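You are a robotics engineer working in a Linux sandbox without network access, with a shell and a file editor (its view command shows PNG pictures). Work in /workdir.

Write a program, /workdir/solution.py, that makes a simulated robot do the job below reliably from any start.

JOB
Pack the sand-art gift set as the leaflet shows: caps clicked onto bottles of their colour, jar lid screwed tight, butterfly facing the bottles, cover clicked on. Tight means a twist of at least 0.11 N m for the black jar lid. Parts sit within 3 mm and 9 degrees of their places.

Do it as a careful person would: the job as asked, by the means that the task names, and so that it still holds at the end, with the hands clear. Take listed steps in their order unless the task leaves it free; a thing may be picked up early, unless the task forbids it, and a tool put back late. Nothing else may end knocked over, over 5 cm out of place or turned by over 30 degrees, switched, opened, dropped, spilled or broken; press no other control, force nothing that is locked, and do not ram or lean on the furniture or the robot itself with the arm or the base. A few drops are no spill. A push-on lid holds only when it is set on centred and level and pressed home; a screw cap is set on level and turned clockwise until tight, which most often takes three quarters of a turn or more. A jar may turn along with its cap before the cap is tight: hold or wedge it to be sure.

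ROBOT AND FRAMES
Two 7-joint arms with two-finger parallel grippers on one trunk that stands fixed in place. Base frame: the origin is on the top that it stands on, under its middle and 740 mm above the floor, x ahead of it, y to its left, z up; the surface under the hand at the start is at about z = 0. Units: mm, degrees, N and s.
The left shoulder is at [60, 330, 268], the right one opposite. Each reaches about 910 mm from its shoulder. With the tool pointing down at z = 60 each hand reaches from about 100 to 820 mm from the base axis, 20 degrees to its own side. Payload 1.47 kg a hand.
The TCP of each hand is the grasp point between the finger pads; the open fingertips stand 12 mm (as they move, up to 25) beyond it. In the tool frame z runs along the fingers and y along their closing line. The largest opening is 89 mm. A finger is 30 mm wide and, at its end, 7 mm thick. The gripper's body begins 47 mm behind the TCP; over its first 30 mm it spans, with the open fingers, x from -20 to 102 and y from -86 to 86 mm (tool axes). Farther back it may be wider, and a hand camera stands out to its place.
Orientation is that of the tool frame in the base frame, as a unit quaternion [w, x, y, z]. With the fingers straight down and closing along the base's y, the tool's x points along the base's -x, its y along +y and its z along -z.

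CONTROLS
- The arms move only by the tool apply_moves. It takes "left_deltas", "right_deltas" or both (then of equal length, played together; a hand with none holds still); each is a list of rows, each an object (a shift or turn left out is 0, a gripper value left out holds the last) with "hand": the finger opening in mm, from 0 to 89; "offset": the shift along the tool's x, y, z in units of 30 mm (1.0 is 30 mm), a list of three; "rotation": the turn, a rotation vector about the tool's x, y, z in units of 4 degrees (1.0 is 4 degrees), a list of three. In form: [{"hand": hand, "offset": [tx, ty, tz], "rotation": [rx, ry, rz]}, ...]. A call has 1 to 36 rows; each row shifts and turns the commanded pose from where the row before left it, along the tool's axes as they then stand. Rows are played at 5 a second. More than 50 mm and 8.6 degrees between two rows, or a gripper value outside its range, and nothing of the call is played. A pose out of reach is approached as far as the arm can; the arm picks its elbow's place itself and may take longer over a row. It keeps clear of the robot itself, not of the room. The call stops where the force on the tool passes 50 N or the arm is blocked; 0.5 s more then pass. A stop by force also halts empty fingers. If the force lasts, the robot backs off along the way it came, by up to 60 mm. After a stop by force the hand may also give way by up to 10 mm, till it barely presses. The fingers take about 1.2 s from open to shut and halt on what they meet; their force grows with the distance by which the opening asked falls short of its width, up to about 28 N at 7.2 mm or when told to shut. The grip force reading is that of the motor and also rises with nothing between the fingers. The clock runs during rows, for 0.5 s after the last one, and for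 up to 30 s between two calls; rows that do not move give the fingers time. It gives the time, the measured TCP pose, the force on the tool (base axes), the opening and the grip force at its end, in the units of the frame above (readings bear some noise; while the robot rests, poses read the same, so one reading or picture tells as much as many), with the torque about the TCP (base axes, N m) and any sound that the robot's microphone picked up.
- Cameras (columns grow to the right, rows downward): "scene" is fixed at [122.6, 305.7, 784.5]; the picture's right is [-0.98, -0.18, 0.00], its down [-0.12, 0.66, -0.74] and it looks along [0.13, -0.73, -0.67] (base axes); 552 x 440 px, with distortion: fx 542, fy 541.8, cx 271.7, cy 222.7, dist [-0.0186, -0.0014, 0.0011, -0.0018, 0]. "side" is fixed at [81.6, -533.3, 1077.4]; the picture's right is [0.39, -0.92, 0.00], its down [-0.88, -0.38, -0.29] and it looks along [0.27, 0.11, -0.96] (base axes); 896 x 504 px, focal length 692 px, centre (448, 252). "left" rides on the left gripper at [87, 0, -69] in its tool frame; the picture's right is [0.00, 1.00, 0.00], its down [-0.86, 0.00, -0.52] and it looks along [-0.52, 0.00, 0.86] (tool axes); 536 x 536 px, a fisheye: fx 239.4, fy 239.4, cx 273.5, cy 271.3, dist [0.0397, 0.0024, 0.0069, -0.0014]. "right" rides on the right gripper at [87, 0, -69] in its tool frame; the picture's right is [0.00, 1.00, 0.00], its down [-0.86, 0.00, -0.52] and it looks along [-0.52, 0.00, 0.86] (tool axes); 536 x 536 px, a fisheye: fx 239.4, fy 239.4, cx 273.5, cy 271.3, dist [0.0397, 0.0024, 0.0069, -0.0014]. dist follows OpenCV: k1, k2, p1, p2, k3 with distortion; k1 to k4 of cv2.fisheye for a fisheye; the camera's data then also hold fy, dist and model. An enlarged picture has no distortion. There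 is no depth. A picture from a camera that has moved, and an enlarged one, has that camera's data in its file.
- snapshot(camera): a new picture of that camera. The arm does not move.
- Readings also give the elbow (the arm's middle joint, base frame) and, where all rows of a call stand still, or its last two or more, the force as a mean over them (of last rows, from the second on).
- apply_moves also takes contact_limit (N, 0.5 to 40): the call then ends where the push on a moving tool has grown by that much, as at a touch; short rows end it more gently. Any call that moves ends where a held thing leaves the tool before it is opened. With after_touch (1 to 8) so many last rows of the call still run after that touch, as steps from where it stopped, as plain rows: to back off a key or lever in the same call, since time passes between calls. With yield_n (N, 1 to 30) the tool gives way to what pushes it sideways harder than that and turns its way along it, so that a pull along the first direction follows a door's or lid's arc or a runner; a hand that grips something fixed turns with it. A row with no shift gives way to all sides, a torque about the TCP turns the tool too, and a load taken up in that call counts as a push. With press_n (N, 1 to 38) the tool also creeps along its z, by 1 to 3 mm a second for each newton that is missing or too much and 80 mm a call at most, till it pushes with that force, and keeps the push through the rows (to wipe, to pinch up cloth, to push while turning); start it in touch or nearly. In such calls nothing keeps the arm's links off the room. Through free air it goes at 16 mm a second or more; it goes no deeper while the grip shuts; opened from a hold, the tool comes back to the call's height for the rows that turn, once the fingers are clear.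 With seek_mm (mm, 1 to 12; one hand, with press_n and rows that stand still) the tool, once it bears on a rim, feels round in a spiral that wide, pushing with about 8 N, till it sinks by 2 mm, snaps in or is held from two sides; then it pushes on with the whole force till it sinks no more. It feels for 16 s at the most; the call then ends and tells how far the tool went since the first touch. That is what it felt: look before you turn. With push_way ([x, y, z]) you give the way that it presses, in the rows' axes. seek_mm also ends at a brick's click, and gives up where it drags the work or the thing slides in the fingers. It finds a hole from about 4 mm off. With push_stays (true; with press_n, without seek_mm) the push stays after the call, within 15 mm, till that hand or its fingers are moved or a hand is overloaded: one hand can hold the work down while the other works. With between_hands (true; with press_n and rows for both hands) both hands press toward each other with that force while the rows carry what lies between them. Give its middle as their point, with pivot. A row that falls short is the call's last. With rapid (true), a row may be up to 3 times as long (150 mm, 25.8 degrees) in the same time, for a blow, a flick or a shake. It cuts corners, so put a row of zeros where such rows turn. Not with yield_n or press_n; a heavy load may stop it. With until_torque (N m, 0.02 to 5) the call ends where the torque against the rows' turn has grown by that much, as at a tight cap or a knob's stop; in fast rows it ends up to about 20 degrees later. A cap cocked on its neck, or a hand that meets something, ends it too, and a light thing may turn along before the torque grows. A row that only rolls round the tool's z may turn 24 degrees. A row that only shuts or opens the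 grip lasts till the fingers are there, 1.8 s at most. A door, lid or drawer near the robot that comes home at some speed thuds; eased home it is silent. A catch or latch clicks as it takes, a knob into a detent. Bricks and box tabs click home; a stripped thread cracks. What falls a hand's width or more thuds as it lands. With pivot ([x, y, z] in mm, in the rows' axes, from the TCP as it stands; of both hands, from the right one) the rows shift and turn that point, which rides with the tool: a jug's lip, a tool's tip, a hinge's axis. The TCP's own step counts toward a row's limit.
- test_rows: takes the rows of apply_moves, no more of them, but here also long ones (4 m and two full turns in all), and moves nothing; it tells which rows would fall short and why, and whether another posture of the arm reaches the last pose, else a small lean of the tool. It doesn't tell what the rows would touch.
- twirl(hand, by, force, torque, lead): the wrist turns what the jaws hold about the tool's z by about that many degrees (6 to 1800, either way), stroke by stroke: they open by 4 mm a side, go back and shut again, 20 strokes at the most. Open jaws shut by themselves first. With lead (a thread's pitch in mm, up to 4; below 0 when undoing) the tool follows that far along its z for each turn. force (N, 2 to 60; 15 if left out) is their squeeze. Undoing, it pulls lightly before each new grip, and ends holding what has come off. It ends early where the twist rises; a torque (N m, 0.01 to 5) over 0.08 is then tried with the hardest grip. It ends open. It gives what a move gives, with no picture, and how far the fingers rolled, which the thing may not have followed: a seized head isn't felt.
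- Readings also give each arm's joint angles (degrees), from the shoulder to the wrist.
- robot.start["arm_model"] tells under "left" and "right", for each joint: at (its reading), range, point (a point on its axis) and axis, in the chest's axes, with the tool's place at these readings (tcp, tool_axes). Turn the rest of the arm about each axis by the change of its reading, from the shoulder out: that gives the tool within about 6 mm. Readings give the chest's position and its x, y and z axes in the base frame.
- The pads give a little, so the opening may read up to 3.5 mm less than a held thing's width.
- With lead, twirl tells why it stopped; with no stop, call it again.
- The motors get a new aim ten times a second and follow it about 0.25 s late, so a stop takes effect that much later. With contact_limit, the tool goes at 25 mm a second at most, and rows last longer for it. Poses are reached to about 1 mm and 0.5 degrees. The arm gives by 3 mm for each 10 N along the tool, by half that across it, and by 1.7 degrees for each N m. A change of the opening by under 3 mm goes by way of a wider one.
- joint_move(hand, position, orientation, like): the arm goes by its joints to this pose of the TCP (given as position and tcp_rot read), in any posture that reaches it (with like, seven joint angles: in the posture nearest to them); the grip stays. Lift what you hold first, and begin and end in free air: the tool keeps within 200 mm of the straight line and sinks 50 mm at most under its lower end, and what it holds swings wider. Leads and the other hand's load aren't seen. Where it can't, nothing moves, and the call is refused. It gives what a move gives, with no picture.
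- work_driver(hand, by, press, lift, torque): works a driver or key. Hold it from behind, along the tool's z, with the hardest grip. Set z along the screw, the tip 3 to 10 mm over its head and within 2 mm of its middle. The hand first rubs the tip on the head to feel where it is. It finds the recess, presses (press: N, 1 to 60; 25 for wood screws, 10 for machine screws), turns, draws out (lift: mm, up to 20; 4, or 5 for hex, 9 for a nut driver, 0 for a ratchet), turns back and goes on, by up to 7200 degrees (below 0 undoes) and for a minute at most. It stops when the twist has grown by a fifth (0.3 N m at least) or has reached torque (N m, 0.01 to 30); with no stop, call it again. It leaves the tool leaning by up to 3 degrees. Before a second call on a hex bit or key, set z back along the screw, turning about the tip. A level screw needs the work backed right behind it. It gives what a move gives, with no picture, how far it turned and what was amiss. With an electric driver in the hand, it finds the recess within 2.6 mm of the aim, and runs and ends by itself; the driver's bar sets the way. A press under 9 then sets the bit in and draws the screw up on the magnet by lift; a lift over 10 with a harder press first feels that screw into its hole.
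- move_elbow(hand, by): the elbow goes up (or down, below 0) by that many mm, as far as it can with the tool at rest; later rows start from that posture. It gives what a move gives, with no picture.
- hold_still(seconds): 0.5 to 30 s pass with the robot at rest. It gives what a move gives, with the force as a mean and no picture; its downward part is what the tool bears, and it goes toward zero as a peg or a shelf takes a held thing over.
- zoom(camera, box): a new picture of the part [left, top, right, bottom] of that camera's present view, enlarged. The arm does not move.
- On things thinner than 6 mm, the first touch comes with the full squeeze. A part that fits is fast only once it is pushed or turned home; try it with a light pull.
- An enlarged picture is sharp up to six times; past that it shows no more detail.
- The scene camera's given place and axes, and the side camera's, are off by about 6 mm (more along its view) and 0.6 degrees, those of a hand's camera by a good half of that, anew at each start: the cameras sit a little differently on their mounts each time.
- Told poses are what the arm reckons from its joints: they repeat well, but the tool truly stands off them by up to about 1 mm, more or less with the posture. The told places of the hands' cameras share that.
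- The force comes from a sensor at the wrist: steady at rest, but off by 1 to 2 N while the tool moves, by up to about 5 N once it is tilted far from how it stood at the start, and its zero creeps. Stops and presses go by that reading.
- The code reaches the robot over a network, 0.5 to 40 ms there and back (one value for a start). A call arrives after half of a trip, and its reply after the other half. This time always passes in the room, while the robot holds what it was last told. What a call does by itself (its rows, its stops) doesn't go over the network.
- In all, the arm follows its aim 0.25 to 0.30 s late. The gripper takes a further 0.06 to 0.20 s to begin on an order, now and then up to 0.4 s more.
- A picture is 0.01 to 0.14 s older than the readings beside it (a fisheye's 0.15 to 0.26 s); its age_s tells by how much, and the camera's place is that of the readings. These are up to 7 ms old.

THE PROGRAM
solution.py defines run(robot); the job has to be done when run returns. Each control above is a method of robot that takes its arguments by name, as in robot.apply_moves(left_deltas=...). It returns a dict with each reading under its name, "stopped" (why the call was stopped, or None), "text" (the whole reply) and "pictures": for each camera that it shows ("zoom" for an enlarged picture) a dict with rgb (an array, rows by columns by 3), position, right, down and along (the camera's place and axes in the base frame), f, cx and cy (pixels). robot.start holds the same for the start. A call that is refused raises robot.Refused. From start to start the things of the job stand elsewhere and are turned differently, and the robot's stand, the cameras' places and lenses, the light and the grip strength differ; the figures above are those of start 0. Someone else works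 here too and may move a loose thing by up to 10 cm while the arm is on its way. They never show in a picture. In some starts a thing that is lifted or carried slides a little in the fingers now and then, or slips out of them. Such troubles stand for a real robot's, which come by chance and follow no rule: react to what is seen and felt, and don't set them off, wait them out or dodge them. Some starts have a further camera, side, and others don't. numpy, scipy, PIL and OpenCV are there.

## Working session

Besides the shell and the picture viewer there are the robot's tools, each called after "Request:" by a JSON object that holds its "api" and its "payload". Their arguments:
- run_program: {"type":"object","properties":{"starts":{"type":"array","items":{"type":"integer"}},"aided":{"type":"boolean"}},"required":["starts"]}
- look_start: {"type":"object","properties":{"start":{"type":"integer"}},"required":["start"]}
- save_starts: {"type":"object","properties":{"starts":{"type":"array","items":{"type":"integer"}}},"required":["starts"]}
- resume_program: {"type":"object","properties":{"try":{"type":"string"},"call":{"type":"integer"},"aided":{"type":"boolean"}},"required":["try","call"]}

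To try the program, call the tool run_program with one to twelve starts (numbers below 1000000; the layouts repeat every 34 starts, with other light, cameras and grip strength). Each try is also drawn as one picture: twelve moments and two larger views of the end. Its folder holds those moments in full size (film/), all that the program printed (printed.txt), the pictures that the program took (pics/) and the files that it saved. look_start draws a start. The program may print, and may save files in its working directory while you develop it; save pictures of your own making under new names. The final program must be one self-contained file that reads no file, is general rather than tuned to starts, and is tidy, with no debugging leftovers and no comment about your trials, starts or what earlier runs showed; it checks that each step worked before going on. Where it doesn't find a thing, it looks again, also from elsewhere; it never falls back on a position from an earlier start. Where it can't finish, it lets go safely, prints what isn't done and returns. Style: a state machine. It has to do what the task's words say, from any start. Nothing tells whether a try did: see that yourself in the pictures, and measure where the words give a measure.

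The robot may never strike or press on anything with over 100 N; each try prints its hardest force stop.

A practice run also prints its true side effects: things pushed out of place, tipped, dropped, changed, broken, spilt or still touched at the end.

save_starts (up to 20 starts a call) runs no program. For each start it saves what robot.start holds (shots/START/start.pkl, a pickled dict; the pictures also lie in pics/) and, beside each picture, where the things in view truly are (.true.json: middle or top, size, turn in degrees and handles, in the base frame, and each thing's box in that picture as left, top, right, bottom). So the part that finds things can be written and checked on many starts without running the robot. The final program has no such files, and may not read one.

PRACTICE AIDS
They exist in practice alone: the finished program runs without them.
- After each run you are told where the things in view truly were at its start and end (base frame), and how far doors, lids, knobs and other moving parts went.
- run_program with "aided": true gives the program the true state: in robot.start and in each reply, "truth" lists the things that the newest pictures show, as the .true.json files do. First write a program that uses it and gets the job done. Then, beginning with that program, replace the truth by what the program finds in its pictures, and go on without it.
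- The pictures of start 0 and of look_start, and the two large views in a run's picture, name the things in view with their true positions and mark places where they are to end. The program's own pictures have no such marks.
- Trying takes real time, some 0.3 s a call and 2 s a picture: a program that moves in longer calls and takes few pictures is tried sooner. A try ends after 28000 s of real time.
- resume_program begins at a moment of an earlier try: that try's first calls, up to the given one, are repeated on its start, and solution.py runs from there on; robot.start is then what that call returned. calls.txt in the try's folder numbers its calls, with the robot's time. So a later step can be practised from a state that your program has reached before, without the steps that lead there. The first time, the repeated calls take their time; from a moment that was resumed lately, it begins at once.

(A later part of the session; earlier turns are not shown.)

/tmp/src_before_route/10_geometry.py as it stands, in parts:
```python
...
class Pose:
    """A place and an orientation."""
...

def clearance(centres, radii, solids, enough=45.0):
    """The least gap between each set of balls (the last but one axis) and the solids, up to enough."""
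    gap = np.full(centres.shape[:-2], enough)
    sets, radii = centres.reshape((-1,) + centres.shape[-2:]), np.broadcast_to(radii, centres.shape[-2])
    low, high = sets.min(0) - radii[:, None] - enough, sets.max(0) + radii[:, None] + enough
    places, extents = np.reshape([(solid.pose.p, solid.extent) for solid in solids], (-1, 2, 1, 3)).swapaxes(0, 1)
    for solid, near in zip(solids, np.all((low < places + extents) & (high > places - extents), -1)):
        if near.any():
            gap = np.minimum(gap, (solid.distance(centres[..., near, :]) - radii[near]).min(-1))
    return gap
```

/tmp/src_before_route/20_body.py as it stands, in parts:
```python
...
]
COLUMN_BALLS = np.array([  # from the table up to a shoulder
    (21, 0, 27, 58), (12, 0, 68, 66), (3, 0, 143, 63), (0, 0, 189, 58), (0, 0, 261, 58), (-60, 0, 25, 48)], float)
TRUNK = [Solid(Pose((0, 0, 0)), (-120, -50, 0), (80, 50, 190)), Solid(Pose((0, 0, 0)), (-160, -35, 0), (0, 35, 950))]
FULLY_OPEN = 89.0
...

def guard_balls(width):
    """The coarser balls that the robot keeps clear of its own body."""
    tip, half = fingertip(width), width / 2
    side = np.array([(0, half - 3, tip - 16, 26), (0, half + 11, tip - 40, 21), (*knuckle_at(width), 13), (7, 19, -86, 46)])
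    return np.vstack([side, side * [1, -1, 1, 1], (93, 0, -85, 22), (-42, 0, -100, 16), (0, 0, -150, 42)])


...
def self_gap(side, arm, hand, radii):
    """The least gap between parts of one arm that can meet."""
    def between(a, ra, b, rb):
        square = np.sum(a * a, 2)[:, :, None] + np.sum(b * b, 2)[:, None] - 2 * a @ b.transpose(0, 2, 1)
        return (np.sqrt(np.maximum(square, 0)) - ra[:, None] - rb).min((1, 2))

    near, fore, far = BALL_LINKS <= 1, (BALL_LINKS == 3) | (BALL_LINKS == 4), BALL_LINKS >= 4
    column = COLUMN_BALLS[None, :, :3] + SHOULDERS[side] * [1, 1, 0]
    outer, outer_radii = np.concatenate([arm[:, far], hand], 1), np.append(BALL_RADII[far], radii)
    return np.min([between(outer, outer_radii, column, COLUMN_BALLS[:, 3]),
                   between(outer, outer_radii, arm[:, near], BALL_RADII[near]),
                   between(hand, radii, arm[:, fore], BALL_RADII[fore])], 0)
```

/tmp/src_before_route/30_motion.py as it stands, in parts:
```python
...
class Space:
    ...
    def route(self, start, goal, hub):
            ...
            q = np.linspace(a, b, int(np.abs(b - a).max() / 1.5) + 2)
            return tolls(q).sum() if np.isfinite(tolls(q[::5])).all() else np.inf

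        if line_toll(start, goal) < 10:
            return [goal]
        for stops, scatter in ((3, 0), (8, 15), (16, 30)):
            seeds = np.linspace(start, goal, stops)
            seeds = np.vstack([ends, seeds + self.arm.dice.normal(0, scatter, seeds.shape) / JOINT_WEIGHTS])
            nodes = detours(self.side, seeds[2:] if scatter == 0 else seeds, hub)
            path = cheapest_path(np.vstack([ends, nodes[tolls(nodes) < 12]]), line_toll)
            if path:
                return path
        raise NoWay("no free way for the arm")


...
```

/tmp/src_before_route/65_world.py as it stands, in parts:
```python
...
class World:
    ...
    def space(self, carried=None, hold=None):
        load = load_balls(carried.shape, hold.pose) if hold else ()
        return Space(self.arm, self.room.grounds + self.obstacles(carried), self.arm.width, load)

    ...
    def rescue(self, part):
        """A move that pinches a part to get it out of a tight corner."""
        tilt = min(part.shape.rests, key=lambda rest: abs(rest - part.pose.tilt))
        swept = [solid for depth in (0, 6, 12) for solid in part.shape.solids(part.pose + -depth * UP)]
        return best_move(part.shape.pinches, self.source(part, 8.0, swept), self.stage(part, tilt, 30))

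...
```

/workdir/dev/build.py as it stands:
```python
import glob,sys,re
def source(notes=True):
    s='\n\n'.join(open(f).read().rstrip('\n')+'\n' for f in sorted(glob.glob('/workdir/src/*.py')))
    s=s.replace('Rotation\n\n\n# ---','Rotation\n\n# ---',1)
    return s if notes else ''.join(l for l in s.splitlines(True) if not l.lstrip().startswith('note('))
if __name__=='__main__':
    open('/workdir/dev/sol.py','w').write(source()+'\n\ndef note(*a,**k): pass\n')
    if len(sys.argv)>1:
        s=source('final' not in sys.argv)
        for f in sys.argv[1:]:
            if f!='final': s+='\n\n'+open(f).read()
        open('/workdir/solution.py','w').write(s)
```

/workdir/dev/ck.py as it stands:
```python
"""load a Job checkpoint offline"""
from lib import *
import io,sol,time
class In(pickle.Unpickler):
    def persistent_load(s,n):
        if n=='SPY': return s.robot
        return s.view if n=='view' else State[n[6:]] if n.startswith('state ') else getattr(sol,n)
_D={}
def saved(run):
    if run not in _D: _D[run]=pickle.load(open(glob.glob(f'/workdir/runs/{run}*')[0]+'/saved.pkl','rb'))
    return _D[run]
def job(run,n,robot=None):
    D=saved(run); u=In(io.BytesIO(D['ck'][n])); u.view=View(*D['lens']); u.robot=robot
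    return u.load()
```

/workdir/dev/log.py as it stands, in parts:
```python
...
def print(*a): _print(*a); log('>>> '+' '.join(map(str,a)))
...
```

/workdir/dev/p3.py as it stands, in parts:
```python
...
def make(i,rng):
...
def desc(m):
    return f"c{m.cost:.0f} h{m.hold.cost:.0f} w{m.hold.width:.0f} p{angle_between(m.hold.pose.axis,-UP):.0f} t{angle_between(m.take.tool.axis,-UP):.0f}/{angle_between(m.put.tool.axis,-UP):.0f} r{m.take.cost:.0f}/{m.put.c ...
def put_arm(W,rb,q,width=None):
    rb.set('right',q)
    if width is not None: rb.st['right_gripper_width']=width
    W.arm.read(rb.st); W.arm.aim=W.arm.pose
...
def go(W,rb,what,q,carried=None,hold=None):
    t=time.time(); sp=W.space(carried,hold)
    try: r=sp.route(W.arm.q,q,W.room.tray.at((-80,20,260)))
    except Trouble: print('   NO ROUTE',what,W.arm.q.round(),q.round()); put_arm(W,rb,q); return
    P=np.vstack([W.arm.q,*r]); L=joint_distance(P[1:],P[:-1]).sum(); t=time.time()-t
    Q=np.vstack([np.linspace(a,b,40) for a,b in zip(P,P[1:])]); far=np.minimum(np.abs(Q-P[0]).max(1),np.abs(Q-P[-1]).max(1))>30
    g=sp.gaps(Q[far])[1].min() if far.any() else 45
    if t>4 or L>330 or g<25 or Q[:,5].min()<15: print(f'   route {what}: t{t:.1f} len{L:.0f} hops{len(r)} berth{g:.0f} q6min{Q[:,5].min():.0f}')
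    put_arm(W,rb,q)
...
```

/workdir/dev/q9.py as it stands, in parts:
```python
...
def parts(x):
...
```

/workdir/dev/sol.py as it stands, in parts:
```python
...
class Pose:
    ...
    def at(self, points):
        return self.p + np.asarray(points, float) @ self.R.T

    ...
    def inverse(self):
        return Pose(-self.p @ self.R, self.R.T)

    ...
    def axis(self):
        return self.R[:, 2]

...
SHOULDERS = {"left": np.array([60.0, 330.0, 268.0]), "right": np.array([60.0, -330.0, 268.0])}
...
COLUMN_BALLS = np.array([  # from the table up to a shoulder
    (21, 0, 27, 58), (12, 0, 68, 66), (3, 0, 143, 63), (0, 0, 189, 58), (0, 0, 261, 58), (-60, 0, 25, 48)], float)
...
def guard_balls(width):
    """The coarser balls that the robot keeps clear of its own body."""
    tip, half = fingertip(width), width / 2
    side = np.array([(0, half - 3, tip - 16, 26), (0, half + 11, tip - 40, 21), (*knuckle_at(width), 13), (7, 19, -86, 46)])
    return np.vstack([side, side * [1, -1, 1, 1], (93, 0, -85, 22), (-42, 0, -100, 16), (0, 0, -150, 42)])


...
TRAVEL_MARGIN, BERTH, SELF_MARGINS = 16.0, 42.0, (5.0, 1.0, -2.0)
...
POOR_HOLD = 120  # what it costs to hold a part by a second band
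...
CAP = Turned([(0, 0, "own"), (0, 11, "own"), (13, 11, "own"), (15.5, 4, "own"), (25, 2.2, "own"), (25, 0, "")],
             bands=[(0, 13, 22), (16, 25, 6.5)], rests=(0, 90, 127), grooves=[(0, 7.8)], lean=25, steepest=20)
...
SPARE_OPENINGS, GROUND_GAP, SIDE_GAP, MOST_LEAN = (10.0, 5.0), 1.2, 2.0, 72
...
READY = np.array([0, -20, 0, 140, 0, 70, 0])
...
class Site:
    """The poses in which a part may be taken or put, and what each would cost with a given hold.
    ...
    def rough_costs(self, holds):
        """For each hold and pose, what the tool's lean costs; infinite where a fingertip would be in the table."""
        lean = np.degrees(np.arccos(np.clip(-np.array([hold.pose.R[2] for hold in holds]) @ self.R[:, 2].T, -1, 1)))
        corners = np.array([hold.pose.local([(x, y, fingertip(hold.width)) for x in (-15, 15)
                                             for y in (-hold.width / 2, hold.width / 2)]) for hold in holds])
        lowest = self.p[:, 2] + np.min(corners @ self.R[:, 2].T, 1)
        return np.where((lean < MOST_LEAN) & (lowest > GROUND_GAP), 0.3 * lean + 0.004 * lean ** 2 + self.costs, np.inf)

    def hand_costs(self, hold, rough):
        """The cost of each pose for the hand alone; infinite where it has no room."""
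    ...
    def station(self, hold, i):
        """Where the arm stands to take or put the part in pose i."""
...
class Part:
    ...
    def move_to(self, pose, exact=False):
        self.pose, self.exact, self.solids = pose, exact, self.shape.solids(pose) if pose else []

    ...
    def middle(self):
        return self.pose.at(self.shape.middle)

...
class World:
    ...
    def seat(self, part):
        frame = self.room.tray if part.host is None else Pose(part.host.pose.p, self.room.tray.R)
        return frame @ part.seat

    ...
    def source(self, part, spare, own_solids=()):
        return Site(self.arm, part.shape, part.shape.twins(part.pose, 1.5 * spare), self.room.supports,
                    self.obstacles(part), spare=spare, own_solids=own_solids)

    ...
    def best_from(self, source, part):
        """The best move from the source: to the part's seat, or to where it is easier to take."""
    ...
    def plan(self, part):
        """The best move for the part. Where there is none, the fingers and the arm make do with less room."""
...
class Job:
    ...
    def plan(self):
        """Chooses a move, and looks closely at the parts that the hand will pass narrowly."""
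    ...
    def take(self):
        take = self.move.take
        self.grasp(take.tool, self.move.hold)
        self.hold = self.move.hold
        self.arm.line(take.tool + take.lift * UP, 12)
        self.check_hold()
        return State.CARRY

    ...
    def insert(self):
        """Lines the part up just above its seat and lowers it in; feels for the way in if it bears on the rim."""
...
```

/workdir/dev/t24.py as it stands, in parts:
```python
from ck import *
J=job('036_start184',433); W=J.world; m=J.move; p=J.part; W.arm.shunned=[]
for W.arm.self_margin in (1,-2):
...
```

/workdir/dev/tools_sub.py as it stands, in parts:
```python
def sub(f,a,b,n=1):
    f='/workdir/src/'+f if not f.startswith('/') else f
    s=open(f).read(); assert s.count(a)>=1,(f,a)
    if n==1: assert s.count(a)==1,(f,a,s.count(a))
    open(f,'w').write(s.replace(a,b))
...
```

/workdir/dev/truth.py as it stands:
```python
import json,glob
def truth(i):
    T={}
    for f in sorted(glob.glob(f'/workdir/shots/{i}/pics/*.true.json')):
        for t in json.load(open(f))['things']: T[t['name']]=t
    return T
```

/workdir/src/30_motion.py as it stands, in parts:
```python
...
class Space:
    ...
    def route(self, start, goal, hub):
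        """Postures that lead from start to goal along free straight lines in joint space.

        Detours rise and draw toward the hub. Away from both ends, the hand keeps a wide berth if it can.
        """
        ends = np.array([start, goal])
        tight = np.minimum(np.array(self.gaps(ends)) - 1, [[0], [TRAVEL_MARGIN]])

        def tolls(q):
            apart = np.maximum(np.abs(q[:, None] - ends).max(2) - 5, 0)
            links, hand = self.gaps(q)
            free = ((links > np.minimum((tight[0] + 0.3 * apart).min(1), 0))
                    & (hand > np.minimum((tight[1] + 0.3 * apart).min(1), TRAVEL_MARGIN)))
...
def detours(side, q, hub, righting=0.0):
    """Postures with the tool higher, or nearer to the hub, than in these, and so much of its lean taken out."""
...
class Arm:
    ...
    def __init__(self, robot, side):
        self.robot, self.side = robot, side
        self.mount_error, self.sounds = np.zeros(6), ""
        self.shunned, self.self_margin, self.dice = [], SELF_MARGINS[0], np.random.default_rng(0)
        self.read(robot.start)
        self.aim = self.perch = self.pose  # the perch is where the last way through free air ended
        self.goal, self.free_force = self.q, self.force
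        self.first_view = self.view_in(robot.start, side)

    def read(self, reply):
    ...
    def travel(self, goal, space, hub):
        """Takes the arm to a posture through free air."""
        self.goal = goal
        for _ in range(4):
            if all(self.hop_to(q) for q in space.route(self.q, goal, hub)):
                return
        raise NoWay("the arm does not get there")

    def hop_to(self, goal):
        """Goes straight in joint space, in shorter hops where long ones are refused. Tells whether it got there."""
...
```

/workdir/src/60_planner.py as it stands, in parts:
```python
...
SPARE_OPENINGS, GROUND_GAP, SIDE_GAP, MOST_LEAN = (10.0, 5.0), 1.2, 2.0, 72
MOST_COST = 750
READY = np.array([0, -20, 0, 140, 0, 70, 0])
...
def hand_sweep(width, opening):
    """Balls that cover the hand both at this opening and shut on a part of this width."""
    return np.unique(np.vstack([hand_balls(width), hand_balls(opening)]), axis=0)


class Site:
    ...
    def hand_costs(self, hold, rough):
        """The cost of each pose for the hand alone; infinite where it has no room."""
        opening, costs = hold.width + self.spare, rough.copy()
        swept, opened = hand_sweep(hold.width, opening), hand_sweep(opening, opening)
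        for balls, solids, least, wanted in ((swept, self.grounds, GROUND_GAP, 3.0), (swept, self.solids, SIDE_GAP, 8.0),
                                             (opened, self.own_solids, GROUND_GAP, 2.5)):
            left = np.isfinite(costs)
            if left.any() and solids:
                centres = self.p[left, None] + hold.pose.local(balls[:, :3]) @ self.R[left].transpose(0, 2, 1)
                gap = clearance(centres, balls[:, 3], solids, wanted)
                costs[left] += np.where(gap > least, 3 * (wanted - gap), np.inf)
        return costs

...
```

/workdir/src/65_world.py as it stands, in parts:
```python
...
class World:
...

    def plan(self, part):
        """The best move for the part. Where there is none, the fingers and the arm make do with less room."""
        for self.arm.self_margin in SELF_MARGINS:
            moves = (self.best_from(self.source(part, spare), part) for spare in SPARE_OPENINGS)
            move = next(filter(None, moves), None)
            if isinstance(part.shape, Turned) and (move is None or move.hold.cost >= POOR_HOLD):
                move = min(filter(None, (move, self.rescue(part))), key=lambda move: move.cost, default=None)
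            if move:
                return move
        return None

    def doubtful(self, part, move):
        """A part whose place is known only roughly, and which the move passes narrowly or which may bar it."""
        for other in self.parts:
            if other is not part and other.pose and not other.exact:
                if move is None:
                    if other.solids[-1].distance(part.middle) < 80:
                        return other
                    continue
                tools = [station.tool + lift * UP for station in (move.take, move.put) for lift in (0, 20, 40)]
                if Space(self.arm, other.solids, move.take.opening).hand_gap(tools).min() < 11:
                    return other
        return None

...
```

```bash
cd /workdir/dev && cat > t25.py <<'EOF'
from p3 import *
import sol
def mk(grain):
    def cheapest(self, hold, costs, bound):
        best = (bound, None)
        for i in np.argsort(costs)[:24]:
            if costs[i] + 8 >= best[0]:
                break
            key = (i, *np.round(hold.pose.R.ravel(), 2), *np.round(hold.pose.p / grain))
            if key not in self.reach_costs:
                self.reach_costs[key] = self.station(hold, i).cost
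            best = min(best, (costs[i] + self.reach_costs[key], i), key=lambda pair: pair[0])
        return best
    return cheapest
for i,k in [tuple(map(int,a.split(':'))) for a in sys.argv[1:]]:
  rng=np.random.default_rng(i); W,rb=make(i,rng); W.unknown=[]
  for p in W.parts[:k]: p.move_to(W.seat(p)); p.packed=True
  p=W.parts[k]; print(i,p.name,p.pose.p)
  put_arm(W,rb,READY*1.+[0,0,0,-20,0,0,0],0)
  for grain in (20,8):
    sol.Site.cheapest=mk(grain)
    for W.arm.self_margin in SELF_MARGINS:
      for spare in SPARE_OPENINGS:
        t=time.time(); m=W.best_from(W.source(p,spare),p)
        print(' ',grain,W.arm.self_margin,spare,m and (desc(m),m.take.posture.round().tolist()),round(time.time()-t),flush=True)
EOF
(python3 t25.py 14:8 15:8 > /tmp/a.txt 2>&1 & python3 t25.py 9:9 17:8 19:11 > /tmp/b.txt 2>&1; wait); cat /tmp/a.txt /tmp/b.txt
```

```text
14 blue cap [ 140. -274.    0.]
  20 5.0 10.0 None 3
  20 5.0 5.0 None 4
  20 1.0 10.0 None 2
  20 1.0 5.0 None 3
  20 -2.0 10.0 ('c503 h145 w6 p20 t20/20 r333/5', [160.0, 109.0, -106.0, 173.0, 57.0, 120.0, -66.0]) 2
  20 -2.0 5.0 ('c616 h141 w6 p20 t20/20 r454/6', [38.0, -7.0, 31.0, 161.0, 171.0, -43.0, 158.0]) 3
  8 5.0 10.0 None 3
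  8 5.0 5.0 None 5
  8 1.0 10.0 ('c613 h151 w6 p10 t10/10 r444/7', [-12.0, -18.0, 37.0, 163.0, -166.0, -42.0, 162.0]) 3
  8 1.0 5.0 ('c614 h151 w6 p10 t10/10 r449/7', [55.0, -16.0, -0.0, 164.0, 173.0, -41.0, 158.0]) 5
  8 -2.0 10.0 ('c601 h135 w6 p10 t10/10 r449/7', [57.0, -16.0, 1.0, 165.0, 172.0, -40.0, 154.0]) 4
  8 -2.0 5.0 ('c608 h151 w6 p10 t10/10 r443/7', [55.0, -16.0, -0.0, 164.0, 173.0, -41.0, 158.0]) 5
15 blue cap [ 193. -631.    0.]
  20 5.0 10.0 ('c377 h141 w6 p20 t20/20 r204/7', [-63.0, -21.0, -10.0, 174.0, -32.0, 8.0, -146.0]) 1
  20 5.0 5.0 ('c342 h141 w6 p20 t20/20 r169/7', [-71.0, -21.0, 5.0, 172.0, -32.0, 12.0, -126.0]) 1
  20 1.0 10.0 ('c377 h141 w6 p20 t20/20 r204/7', [-63.0, -21.0, -10.0, 174.0, -32.0, 8.0, -146.0]) 1
  20 1.0 5.0 ('c342 h141 w6 p20 t20/20 r169/7', [-71.0, -21.0, 5.0, 172.0, -32.0, 12.0, -126.0]) 1
  20 -2.0 10.0 ('c377 h141 w6 p20 t20/20 r204/7', [-63.0, -21.0, -10.0, 174.0, -32.0, 8.0, -146.0]) 0
  20 -2.0 5.0 ('c342 h141 w6 p20 t20/20 r169/7', [-71.0, -21.0, 5.0, 172.0, -32.0, 12.0, -126.0]) 1
  8 5.0 10.0 ('c377 h141 w6 p20 t20/20 r204/7', [-63.0, -21.0, -10.0, 174.0, -32.0, 8.0, -146.0]) 1
  8 5.0 5.0 ('c342 h141 w6 p20 t20/20 r169/7', [-71.0, -21.0, 5.0, 172.0, -32.0, 12.0, -126.0]) 1
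  8 1.0 10.0 ('c377 h141 w6 p20 t20/20 r204/7', [-63.0, -21.0, -10.0, 174.0, -32.0, 8.0, -146.0]) 1
  8 1.0 5.0 ('c342 h141 w6 p20 t20/20 r169/7', [-71.0, -21.0, 5.0, 172.0, -32.0, 12.0, -126.0]) 1
  8 -2.0 10.0 ('c377 h141 w6 p20 t20/20 r204/7', [-63.0, -21.0, -10.0, 174.0, -32.0, 8.0, -146.0]) 1
  8 -2.0 5.0 ('c342 h141 w6 p20 t20/20 r169/7', [-71.0, -21.0, 5.0, 172.0, -32.0, 12.0, -126.0]) 1
9 pink cap [ 188. -481.    0.]
  20 5.0 10.0 ('c548 h141 w6 p20 t20/20 r381/7', [-6.0, -17.0, 0.0, 168.0, 141.0, -32.0, 118.0]) 1
  20 5.0 5.0 ('c545 h141 w6 p20 t20/20 r376/7', [-21.0, -14.0, 13.0, 165.0, 147.0, -32.0, 118.0]) 1
  20 1.0 10.0 ('c548 h141 w6 p20 t20/20 r381/7', [-6.0, -17.0, 0.0, 168.0, 141.0, -32.0, 118.0]) 1
  20 1.0 5.0 ('c539 h141 w6 p20 t20/20 r370/7', [-21.0, -14.0, 13.0, 165.0, 147.0, -32.0, 118.0]) 1
  20 -2.0 10.0 ('c543 h141 w6 p20 t20/20 r377/7', [-14.0, -17.0, 7.0, 168.0, 144.0, -31.0, 114.0]) 1
  20 -2.0 5.0 ('c539 h141 w6 p20 t20/20 r370/7', [-21.0, -14.0, 13.0, 165.0, 147.0, -32.0, 118.0]) 1
  8 5.0 10.0 ('c548 h141 w6 p20 t20/20 r381/7', [-6.0, -17.0, 0.0, 168.0, 141.0, -32.0, 118.0]) 1
  8 5.0 5.0 ('c545 h141 w6 p20 t20/20 r376/7', [-21.0, -14.0, 13.0, 165.0, 147.0, -32.0, 118.0]) 1
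  8 1.0 10.0 ('c548 h141 w6 p20 t20/20 r381/7', [-6.0, -17.0, 0.0, 168.0, 141.0, -32.0, 118.0]) 1
  8 1.0 5.0 ('c539 h141 w6 p20 t20/20 r370/7', [-21.0, -14.0, 13.0, 165.0, 147.0, -32.0, 118.0]) 1
  8 -2.0 10.0 ('c543 h141 w6 p20 t20/20 r377/7', [-14.0, -17.0, 7.0, 168.0, 144.0, -31.0, 114.0]) 1
  8 -2.0 5.0 ('c539 h141 w6 p20 t20/20 r370/7', [-21.0, -14.0, 13.0, 165.0, 147.0, -32.0, 118.0]) 1
17 blue cap [ 353.  -525.    12.2]
  20 5.0 10.0 ('c183 h24 w22 p20 t20/20 r126/9', [-81.0, -21.0, 60.0, 161.0, -2.0, 22.0, -110.0]) 1
  20 5.0 5.0 ('c179 h24 w22 p20 t20/20 r119/9', [-85.0, -21.0, 64.0, 159.0, -2.0, 26.0, -102.0]) 1
  20 1.0 10.0 ('c183 h24 w22 p20 t20/20 r126/9', [-81.0, -21.0, 60.0, 161.0, -2.0, 22.0, -110.0]) 1
  20 1.0 5.0 ('c179 h24 w22 p20 t20/20 r119/9', [-85.0, -21.0, 64.0, 159.0, -2.0, 26.0, -102.0]) 1
  20 -2.0 10.0 ('c183 h24 w22 p20 t20/20 r126/9', [-81.0, -21.0, 60.0, 161.0, -2.0, 22.0, -110.0]) 1
  20 -2.0 5.0 ('c179 h24 w22 p20 t20/20 r119/9', [-85.0, -21.0, 64.0, 159.0, -2.0, 26.0, -102.0]) 1
  8 5.0 10.0 ('c134 h33 w22 p30 t30/30 r59/6', [-44.0, -11.0, 21.0, 159.0, -53.0, 30.0, -66.0]) 1
  8 5.0 5.0 ('c175 h33 w22 p20 t20/20 r111/10', [-81.0, -19.0, 60.0, 159.0, -7.0, 26.0, -98.0]) 1
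  8 1.0 10.0 ('c134 h33 w22 p30 t30/30 r59/6', [-44.0, -11.0, 21.0, 159.0, -53.0, 30.0, -66.0]) 1
  8 1.0 5.0 ('c175 h33 w22 p20 t20/20 r111/10', [-81.0, -19.0, 60.0, 159.0, -7.0, 26.0, -98.0]) 1
  8 -2.0 10.0 ('c134 h33 w22 p30 t30/30 r59/6', [-44.0, -11.0, 21.0, 159.0, -53.0, 30.0, -66.0]) 1
  8 -2.0 5.0 ('c175 h33 w22 p20 t20/20 r111/10', [-81.0, -19.0, 60.0, 159.0, -7.0, 26.0, -98.0]) 1
19 lid [ 130. -232.    0.]
  20 5.0 10.0 ('c123 h20 w40 p20 t20/20 r72/9', [26.0, -48.0, 34.0, 178.0, 26.0, 69.0, -14.0]) 2
  20 5.0 5.0 ('c120 h27 w40 p30 t30/30 r58/6', [21.0, -31.0, 22.0, 172.0, 20.0, 69.0, 2.0]) 3
  20 1.0 10.0 ('c107 h20 w40 p20 t20/20 r56/9', [26.0, -48.0, 34.0, 178.0, 26.0, 69.0, -14.0]) 1
  20 1.0 5.0 ('c112 h27 w40 p30 t30/30 r50/6', [21.0, -31.0, 22.0, 172.0, 20.0, 69.0, 2.0]) 3
  20 -2.0 10.0 ('c101 h20 w40 p20 t20/20 r50/9', [26.0, -48.0, 34.0, 178.0, 26.0, 69.0, -14.0]) 2
  20 -2.0 5.0 ('c106 h27 w40 p30 t30/30 r44/6', [21.0, -31.0, 22.0, 172.0, 20.0, 69.0, 2.0]) 3
  8 5.0 10.0 ('c101 h26 w40 p20 t20/20 r46/9', [36.0, -45.0, 28.0, 178.0, 19.0, 66.0, -18.0]) 4
  8 5.0 5.0 ('c120 h27 w40 p30 t30/30 r58/6', [21.0, -31.0, 22.0, 172.0, 20.0, 69.0, 2.0]) 5
  8 1.0 10.0 ('c100 h26 w40 p20 t20/20 r45/9', [36.0, -45.0, 28.0, 178.0, 19.0, 66.0, -18.0]) 4
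  8 1.0 5.0 ('c112 h27 w40 p30 t30/30 r50/6', [21.0, -31.0, 22.0, 172.0, 20.0, 69.0, 2.0]) 5
  8 -2.0 10.0 ('c101 h20 w40 p20 t20/20 r50/9', [26.0, -48.0, 34.0, 178.0, 26.0, 69.0, -14.0]) 4
  8 -2.0 5.0 ('c106 h27 w40 p30 t30/30 r44/6', [21.0, -31.0, 22.0, 172.0, 20.0, 69.0, 2.0]) 5
```

```bash
cd /workdir/dev && cat > t26.py <<'EOF'
from p3 import *
import sol
for i,k in [tuple(map(int,a.split(':'))) for a in sys.argv[1:]]:
  rng=np.random.default_rng(i); W,rb=make(i,rng); W.unknown=[]
  for p in W.parts[:k]: p.move_to(W.seat(p)); p.packed=True
  p=W.parts[k]; print(i,p.name,p.pose.p)
  put_arm(W,rb,READY*1.+[0,0,0,-20,0,0,0],0)
  for o in W.parts:
    if o is p or o.packed or np.linalg.norm(o.middle-p.middle)>170: continue
    pose=o.pose; o.move_to(None)
    t=time.time(); m=W.plan(p)
    print('  without',o.name,pose.p.round(),W.arm.self_margin,m and (desc(m),m.seats,m.take.posture.round().tolist(),m.take.tool.axis.round(2)),round(time.time()-t),flush=True)
    o.move_to(pose)
EOF
(python3 t26.py 14:8 > /tmp/a.txt 2>&1 & python3 t26.py 9:9 15:8 11:8 > /tmp/b.txt 2>&1; wait); cat /tmp/a.txt /tmp/b.txt
```

```text
14 blue cap [ 140. -274.    0.]
  without jar [ 213. -310.   12.] 1.0 ('c614 h141 w17 p20 t20/20 r446/8', False, [59.0, -11.0, 23.0, 165.0, 165.0, -40.0, -122.0], array([ 0.2 , -0.28, -0.94])) 23
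  without funnel [ 148. -133.    0.] 1.0 ('c614 h141 w17 p20 t20/20 r446/8', False, [59.0, -11.0, 23.0, 165.0, 165.0, -40.0, -122.0], array([ 0.2 , -0.28, -0.94])) 19
  without brush [ 221. -225.   12.] 1.0 ('c344 h129 w23 p61 t61/61 r80/50', False, [15.0, 9.0, 25.0, 150.0, -4.0, 82.0, -166.0], array([-0.65, -0.58, -0.49])) 19
9 pink cap [ 188. -481.    0.]
  without jar [ 167. -336.    0.] 5.0 ('c548 h141 w6 p20 t20/20 r381/7', False, [-6.0, -17.0, 0.0, 168.0, 141.0, -32.0, 118.0], array([-0.  , -0.34, -0.94])) 5
  without lid [ 296. -467.   12.] 5.0 ('c548 h141 w6 p20 t20/20 r381/7', False, [-6.0, -17.0, 0.0, 168.0, 141.0, -32.0, 118.0], array([-0.  , -0.34, -0.94])) 1
15 blue cap [ 193. -631.    0.]
  without jar [ 277. -625.   12.] 5.0 ('c377 h141 w6 p20 t20/20 r204/7', False, [-63.0, -21.0, -10.0, 174.0, -32.0, 8.0, -146.0], array([ 0.09, -0.33, -0.94])) 1
  without lid [ 160. -472.    0.] 5.0 ('c378 h141 w6 p20 t20/20 r204/7', False, [-63.0, -21.0, -10.0, 174.0, -32.0, 8.0, -146.0], array([ 0.09, -0.33, -0.94])) 1
  without tube [ 277. -559.   12.] 5.0 ('c378 h141 w6 p20 t20/20 r204/7', False, [-63.0, -21.0, -10.0, 174.0, -32.0, 8.0, -146.0], array([ 0.09, -0.33, -0.94])) 1
11 blue cap [ 196.75 -534.83   10.29]
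  without lid [ 203. -410.    9.] 5.0 ('c512 h142 w14 p95 t18/5 r352/9', False, [-12.0, -17.0, -14.0, 166.0, 135.0, -28.0, 90.0], array([ 0.05, -0.31, -0.95])) 11
```

```bash
cd /workdir/dev && cat > t27.py <<'EOF'
from p3 import *
import sol
i,k=14,8
rng=np.random.default_rng(i); W,rb=make(i,rng); W.unknown=[]
for p in W.parts[:k]: p.move_to(W.seat(p)); p.packed=True
p=W.parts[k]; print(i,p.name,p.pose.p)
put_arm(W,rb,READY*1.+[0,0,0,-20,0,0,0],0)
if len(sys.argv)>1: W.parts[-3].move_to(None)
W.arm.self_margin=-2
src=W.source(p,5.); holds=CAP.holds; rough=src.rough_costs(holds); res=[]
col=COLUMN_BALLS[:,:3]+SHOULDERS['right']*[1,1,0]
print(len(holds))
for h,r in zip(holds,rough):
    c=src.hand_costs(h,r); g=guard_balls(h.width+5)
    for j in np.nonzero(np.isfinite(c))[0]:
        tool=src.poses[j]@h.pose.inverse()
        gap=(np.linalg.norm(tool.at(g[:,:3])[:,None]-col,axis=2)-g[:,3,None]-COLUMN_BALLS[:,3]).min()
        if gap>0: res.append((gap,h,j,c[j],tool))
res.sort(key=lambda r:-r[0]); print(len(res)); n=0; t=time.time()
for gap,h,j,c,tool in res:
    s=src.station(h,j)
    if s.cost<250:
        n+=1
        if n<25: print(round(gap,1),round(h.cost),h.width,h.pose.p.round(),round(c),tool.axis.round(2),round(s.cost),s.posture.round())
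    if time.time()-t>100: print('cut at gap',gap); break
print(n)
EOF
(python3 t27.py > /tmp/a.txt 2>&1 & python3 t27.py nobrush > /tmp/b.txt 2>&1; wait); cat /tmp/a.txt /tmp/b.txt
```

```text
14 blue cap [ 140. -274.    0.]
6091
46
0.2 133 6.5 [-23.   0.  34.] 29 [-0.2  -0.74 -0.64] 209 [ -5. -25.  72. 162.   8.  76. 154.]
1
14 blue cap [ 140. -274.    0.]
6091
58
2.1 133 6.5 [-23.   0.  34.] 25 [-0.54 -0.54 -0.64] 211 [-30. -20.  75. 158.  12.  79. 162.]
1.9 133 6.5 [-23.   0.  34.] 27 [-0.61 -0.47 -0.64] 214 [-36. -22.  77. 158.  15.  80. 162.]
1.7 133 6.5 [-23.   0.  34.] 25 [-0.47 -0.61 -0.64] 206 [-22. -19.  72. 159.   9.  78. 162.]
1.5 133 6.5 [-23.   0.  34.] 37 [-0.66 -0.38 -0.64] 213 [-39. -19.  74. 158.  15.  80. 166.]
1.3 133 6.5 [-23.   0.  34.] 25 [-0.38 -0.66 -0.64] 211 [-18. -22.  74. 159.  10.  78. 158.]
0.8 133 6.5 [-23.   0.  34.] 25 [-0.29 -0.71 -0.64] 203 [-10. -21.  71. 160.   7.  77. 158.]
0.3 140 6.5 [-30.   0.  29.] 32 [-0.61 -0.61 -0.5 ] 212 [ -28.   15.   68.  152.  -12.   85. -170.]
0.2 133 6.5 [-23.   0.  34.] 25 [-0.2  -0.74 -0.64] 209 [ -5. -25.  72. 162.   8.  76. 154.]
0.1 140 6.5 [-30.   0.  29.] 44 [-0.69 -0.53 -0.5 ] 208 [ -31.   13.   66.  152.   -9.   84. -170.]
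9
```

```bash
cd /workdir/dev && cat > t28.py <<'EOF'
from p3 import *
from ck import job
import sol
J=job('036_start184',433); m=J.move
i,k=14,8
rng=np.random.default_rng(i); W,rb=make(i,rng); W.unknown=[]
for p in W.parts[:k]: p.move_to(W.seat(p)); p.packed=True
p=W.parts[k]; print(i,p.name,p.pose.p, J.part.pose.p)
print(m.hold.pose.p,m.hold.pose.R.round(2),m.hold.cost)
print([ (h.pose.p.round(1),round(h.cost)) for h in CAP.holds if np.allclose(h.pose.R,m.hold.pose.R,atol=.01) and np.linalg.norm(h.pose.p-m.hold.pose.p)<3.5])
put_arm(W,rb,READY*1.+[0,0,0,-20,0,0,0],0)
for o,o2 in zip(W.parts,J.parts):
    if not o.packed and np.linalg.norm(o.middle-p.middle)<200: print(o.name,o.middle.round(),o2.middle.round())
W.arm.self_margin=-2
src=W.source(p,5.); h=m.hold; c=src.hand_costs(h,src.rough_costs([h])[0])
for j in range(14,24):
    s=src.station(h,j); print(j,c[j],s.tool.axis.round(2),s.cost,s.lift)
EOF
python3 t28.py
```

```text
14 blue cap [ 140. -274.    0.] [ 140.19 -273.97    0.04]
[-2.46  0.   40.95] [[-0.87  0.    0.5 ]
 [ 0.    1.    0.  ]
 [-0.5   0.   -0.87]] 153.39460598986378
[]
blue cap [ 140. -274.   12.] [ 140. -274.   13.]
jar [ 213. -310.   33.] [ 214. -310.   33.]
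funnel [ 148. -133.   22.] [ 148. -133.   22.]
brush [ 221. -225.   47.] [ 221. -225.   47.]
14 12.599999999999996 [ 0.13 -0.48 -0.87] 311.8921475632585 40.0
15 12.599999999999996 [ 0.19 -0.46 -0.87] inf 40.0
16 12.599999999999996 [ 0.25 -0.43 -0.87] inf 40.0
17 12.599999999999996 [ 0.3  -0.4  -0.87] inf 40.0
18 12.599999999999996 [ 0.35 -0.35 -0.87] inf 40.0
19 12.599999999999996 [ 0.4  -0.3  -0.87] inf 40.0
20 12.599999999999996 [ 0.43 -0.25 -0.87] inf 40.0
21 12.599999999999996 [ 0.46 -0.19 -0.87] inf 40.0
22 12.599999999999996 [ 0.48 -0.13 -0.87] inf 40.0
23 12.599999999999996 [ 0.5  -0.07 -0.87] inf 40.0
```

```bash
cd /workdir/dev && cp /tmp/src_before_route/30_motion.py ../src/30_motion.py && cat > /tmp/ed.py <<'EOF'
import sys; sys.path.insert(0,'/workdir/dev')
from tools_sub import *
sub('10_geometry.py','''def clearance(centres''','''class Ball:
    """A round obstacle."""

    def __init__(self, centre, radius):
        self.pose, self.radius, self.extent = Pose(centre), radius, np.full(3, radius)

    def distance(self, points):
        return np.linalg.norm(points - self.pose.p, axis=-1) - self.radius


def clearance(centres''')
between('20_body.py','COLUMN_BALLS = np.array','TRUNK = [','''COLUMNS = {side: [Ball(shoulder * [1, 1, 0] + (x, 0, z), radius) for x, z, radius in (  # what the arms stand on
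    (21, 27, 58), (12, 68, 66), (3, 143, 63), (0, 189, 58), (0, 261, 58), (-60, 25, 48))]
    for side, shoulder in SHOULDERS.items()}
''')
sub('20_body.py','''    column = COLUMN_BALLS[None, :, :3] + SHOULDERS[side] * [1, 1, 0]
''','')
sub('20_body.py','between(outer, outer_radii, column, COLUMN_BALLS[:, 3])','clearance(outer, outer_radii, COLUMNS[side])')
sub('30_motion.py','''            nodes = detours(self.side, seeds[2:] if scatter == 0 else seeds, hub)
''','''            nodes = np.vstack([detours(self.side, seeds[2:] if scatter == 0 else seeds, hub), *self.arm.trail])
''')
sub('30_motion.py','''        self.goal, self.free_force = self.q, self.force
''','''        self.goal, self.trail, self.free_force = self.q, [], self.force
''')
sub('30_motion.py','''            if all(self.hop_to(q) for q in space.route(self.q, goal, hub)):
                return
''','''            self.trail = [self.q, *space.route(self.q, goal, hub)]
            if all(self.hop_to(q) for q in self.trail[1:]):
                return
''')
sub('30_motion.py','''Detours rise and draw toward the hub. Away from both ends, the hand keeps a wide berth if it can.
''','''Detours rise, draw toward the hub, or lead back the way that the arm came. Away from both ends,
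        the hand keeps a wide berth if it can.
''')
between('60_planner.py','        swept, opened = hand_sweep','            left = np.isfinite','''        swept, margin = hand_sweep(hold.width, opening), self.arm.self_margin
        for balls, solids, least, wanted in ((swept, self.grounds, GROUND_GAP, 3.0),
                                             (swept, self.solids, SIDE_GAP, 8.0),
                                             (hand_sweep(opening, opening), self.own_solids, GROUND_GAP, 2.5),
                                             (guard_balls(opening), COLUMNS[self.arm.side], margin, 10.0)):
''')
sub('60_planner.py','MOST_COST = 750','FAIR_COST, MOST_COST = 450, 750')
between('65_world.py','    def plan(self, part):','    def doubtful','''    def moves(self, part):
        """Moves with less and less room for the fingers, till one is fair; also a pinch where the hold is poor."""
        for spare in SPARE_OPENINGS:
            move = self.best_from(self.source(part, spare), part)
            yield move
            if move and move.cost < FAIR_COST:
                break
        if isinstance(part.shape, Turned) and (move is None or move.hold.cost >= POOR_HOLD):
            yield self.rescue(part)

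    def plan(self, part):
        """The best move for the part. Where there is no fair one, the arm may come closer to itself."""
        offers = []
        for margin in SELF_MARGINS:
            self.arm.self_margin = margin
            offers += [(move.cost - 15 * margin - 6 * (move.take.opening - move.hold.width), margin, move)
                       for move in self.moves(part) if move]
            if any(move.cost < FAIR_COST for _, _, move in offers):
                break
        _, self.arm.self_margin, move = min(offers, key=lambda offer: offer[0], default=(0, SELF_MARGINS[0], None))
        return move

''')
EOF
python3 /tmp/ed.py && grep -n "def guard_balls" -B2 ../src/20_body.py && sed -i 's/^def guard_balls(width):/@lru_cache(maxsize=None)\ndef guard_balls(width):/' ../src/20_body.py && cd .. && python3 dev/build.py && cd dev && python3 - <<'EOF'
s=open('p3.py').read()
s=s.replace("P=np.vstack([W.arm.q,*r]);","W.arm.trail=[W.arm.q,*r]; P=np.vstack([W.arm.q,*r]);")
open('p3.py','w').write(s)
EOF
(python3 p3.py 14 9 11 > /tmp/p3a.txt 2>&1 & python3 p3.py 19 29 15 12 > /tmp/p3b.txt 2>&1; wait); cat /tmp/p3a.txt /tmp/p3b.txt | cut -c1-190
```

```text
65-
66-
67:def guard_balls(width):
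14 green bottle [-242. -304.   26.] 0 direct c159 h40 w28 p40 t40/40 r53/13 o10 4.0  
14 blue bottle [-241. -247.   14.] 90 stage 90 [ -43. -203.] c76 h1 w28 p110 t20/20 r46/13 o10 2.5  
14 blue bottle [ -30. -180.   26.] 90 direct c127 h23 w28 p60 t30/60 r11/38 o10 0.6  
14 blue cap [-226.  -62.   12.] 0 stage 0 [ -60. -195.] c286 h143 w6 p30 t30/30 r71/6 o5 10.4  
14 pink cap [  32. -312.   25.] 0 stage 0 [ -15. -195.] c143 h24 w22 p30 t30/30 r70/7 o10 1.1  
14 time 40
9 red cap [-240. -278.   12.] 0 stage 0 [-120. -180.] c99 h22 w22 p30 t30/30 r34/7 o10 2.2  
9 pink cap [-228. -318.   12.] 0 stage 0 [-120. -180.] c548 h141 w6 p20 t20/20 r381/7 o10 7.3 [ -6. -17.   0. 168. 141. -32. 118.] 
   route approach pink cap: t1.6 len214 hops3 berth41 q6min-32
   route carry pink cap: t0.2 len186 hops3 berth43 q6min-32
9 jar [-249. -174.   21.] 0 direct c134 h29 w38 p30 t30/30 r46/12 o10 3.4  
9 tube [-245.  236.    9.] 90 stage 90 [-104. -212.] c47 h7 w18 p90 t0/0 r54/11 o10 1.2  
9 tube [ -75. -195.   21.] 90 direct c136 h44 w18 p40 t50/40 r33/13 o10 4.2  
9 time 40
11 pink bottle [ 148. -316.   13.] 90 stage 90 [-173.  -77.] c170 h89 w44 p90 t15/15 r32/9 o8 15.5  
11 pink bottle [-150.  -90.   26.] 90 direct c144 h28 w28 p40 t50/40 r39/20 o10 2.0  
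11 blue cap [-231. -328.   10.] 90 stage 90 [  39. -206.] c512 h142 w14 p95 t18/5 r352/9 o8 29.9 [-12. -17. -14. 166. 135. -28.  90.] 
   route approach blue cap: t1.2 len200 hops3 berth45 q6min-28
   route carry blue cap: t0.2 len168 hops2 berth40 q6min-28
11 blue cap [  45. -195.   23.] 90 stage 25 [  48. -190.] c93 h17 w22 p40 t50/15 r27/10 o10 1.2  
11 lid [-215. -198.   14.] 27 stage 0 [-135. -180.] c103 h28 w40 p40 t16/40 r33/6 o10 1.3  
11 time 70
   route carry green bottle: t0.1 len115 hops2 berth23 q6min41
19 funnel [-244.  246.   14.] 67 direct c208 h33 w40 p40 t36/40 r94/13 o10 2.8 [ 47.  11.  46. 120. -32.  82.  98.] 
19 time 27
29 lid [-243.  -82.    6.] 0 stage 0 [-135. -165.] c105 h27 w40 p30 t30/30 r43/6 o10 1.3  
29 time 23
15 green bottle [ 144. -251.   14.] 90 stage 90 [  47. -233.] c33 h4 w28 p90 t0/0 r15/13 o10 1.5  
15 green bottle [  60. -210.   26.] 90 direct c131 h29 w28 p50 t40/50 r27/18 o10 2.6  
15 yellow cap [-233.   64.   12.] 0 stage 0 [-165. -135.] c108 h37 w22 p40 t40/40 r18/9 o10 2.3  
15 blue cap [-223. -318.   12.] 0 stage 0 [-165. -135.] c377 h141 w6 p20 t20/20 r204/7 o10 4.3 [ -63.  -21.  -10.  174.  -32.    8. -146.] 
   route approach blue cap: t0.2 len186 hops3 berth45 q6min8
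   route carry blue cap: t0.1 len117 hops3 berth39 q6min8
15 time 29
12 pink bottle [-261. -310.   13.] 89 stage 90 [-116. -195.] c176 h46 w53 p90 t15/0 r104/11 o10 1.7 [ -37.  -28.  -45.  171.  -59.   25. -122.] 
12 pink bottle [ -90. -195.   26.] 90 direct c132 h28 w28 p40 t50/40 r29/14 o10 1.3  
12 green cap [-240. -111.   11.] 90 stage 90 [-178. -225.] c88 h40 w25 p90 t30/0 r16/17 o10 2.9  
12 green cap [-165. -225.   23.] 90 stage 25 [-162. -185.] c92 h17 w22 p40 t50/15 r27/10 o10 1.1  
12 time 23
```

```bash
cd /workdir && python3 dev/build.py dev/log.py && python3 -c "import ast;ast.parse(open('solution.py').read())" && cd dev && (nohup nice -n 15 python3 p3.py 0 1 2 3 4 5 6 7 8 10 13 16 17 18 20 21 22 23 24 25 26 27 28 30 31 32 33 > /tmp/p3all.txt 2>&1 &)
```

```text
(no output)
```

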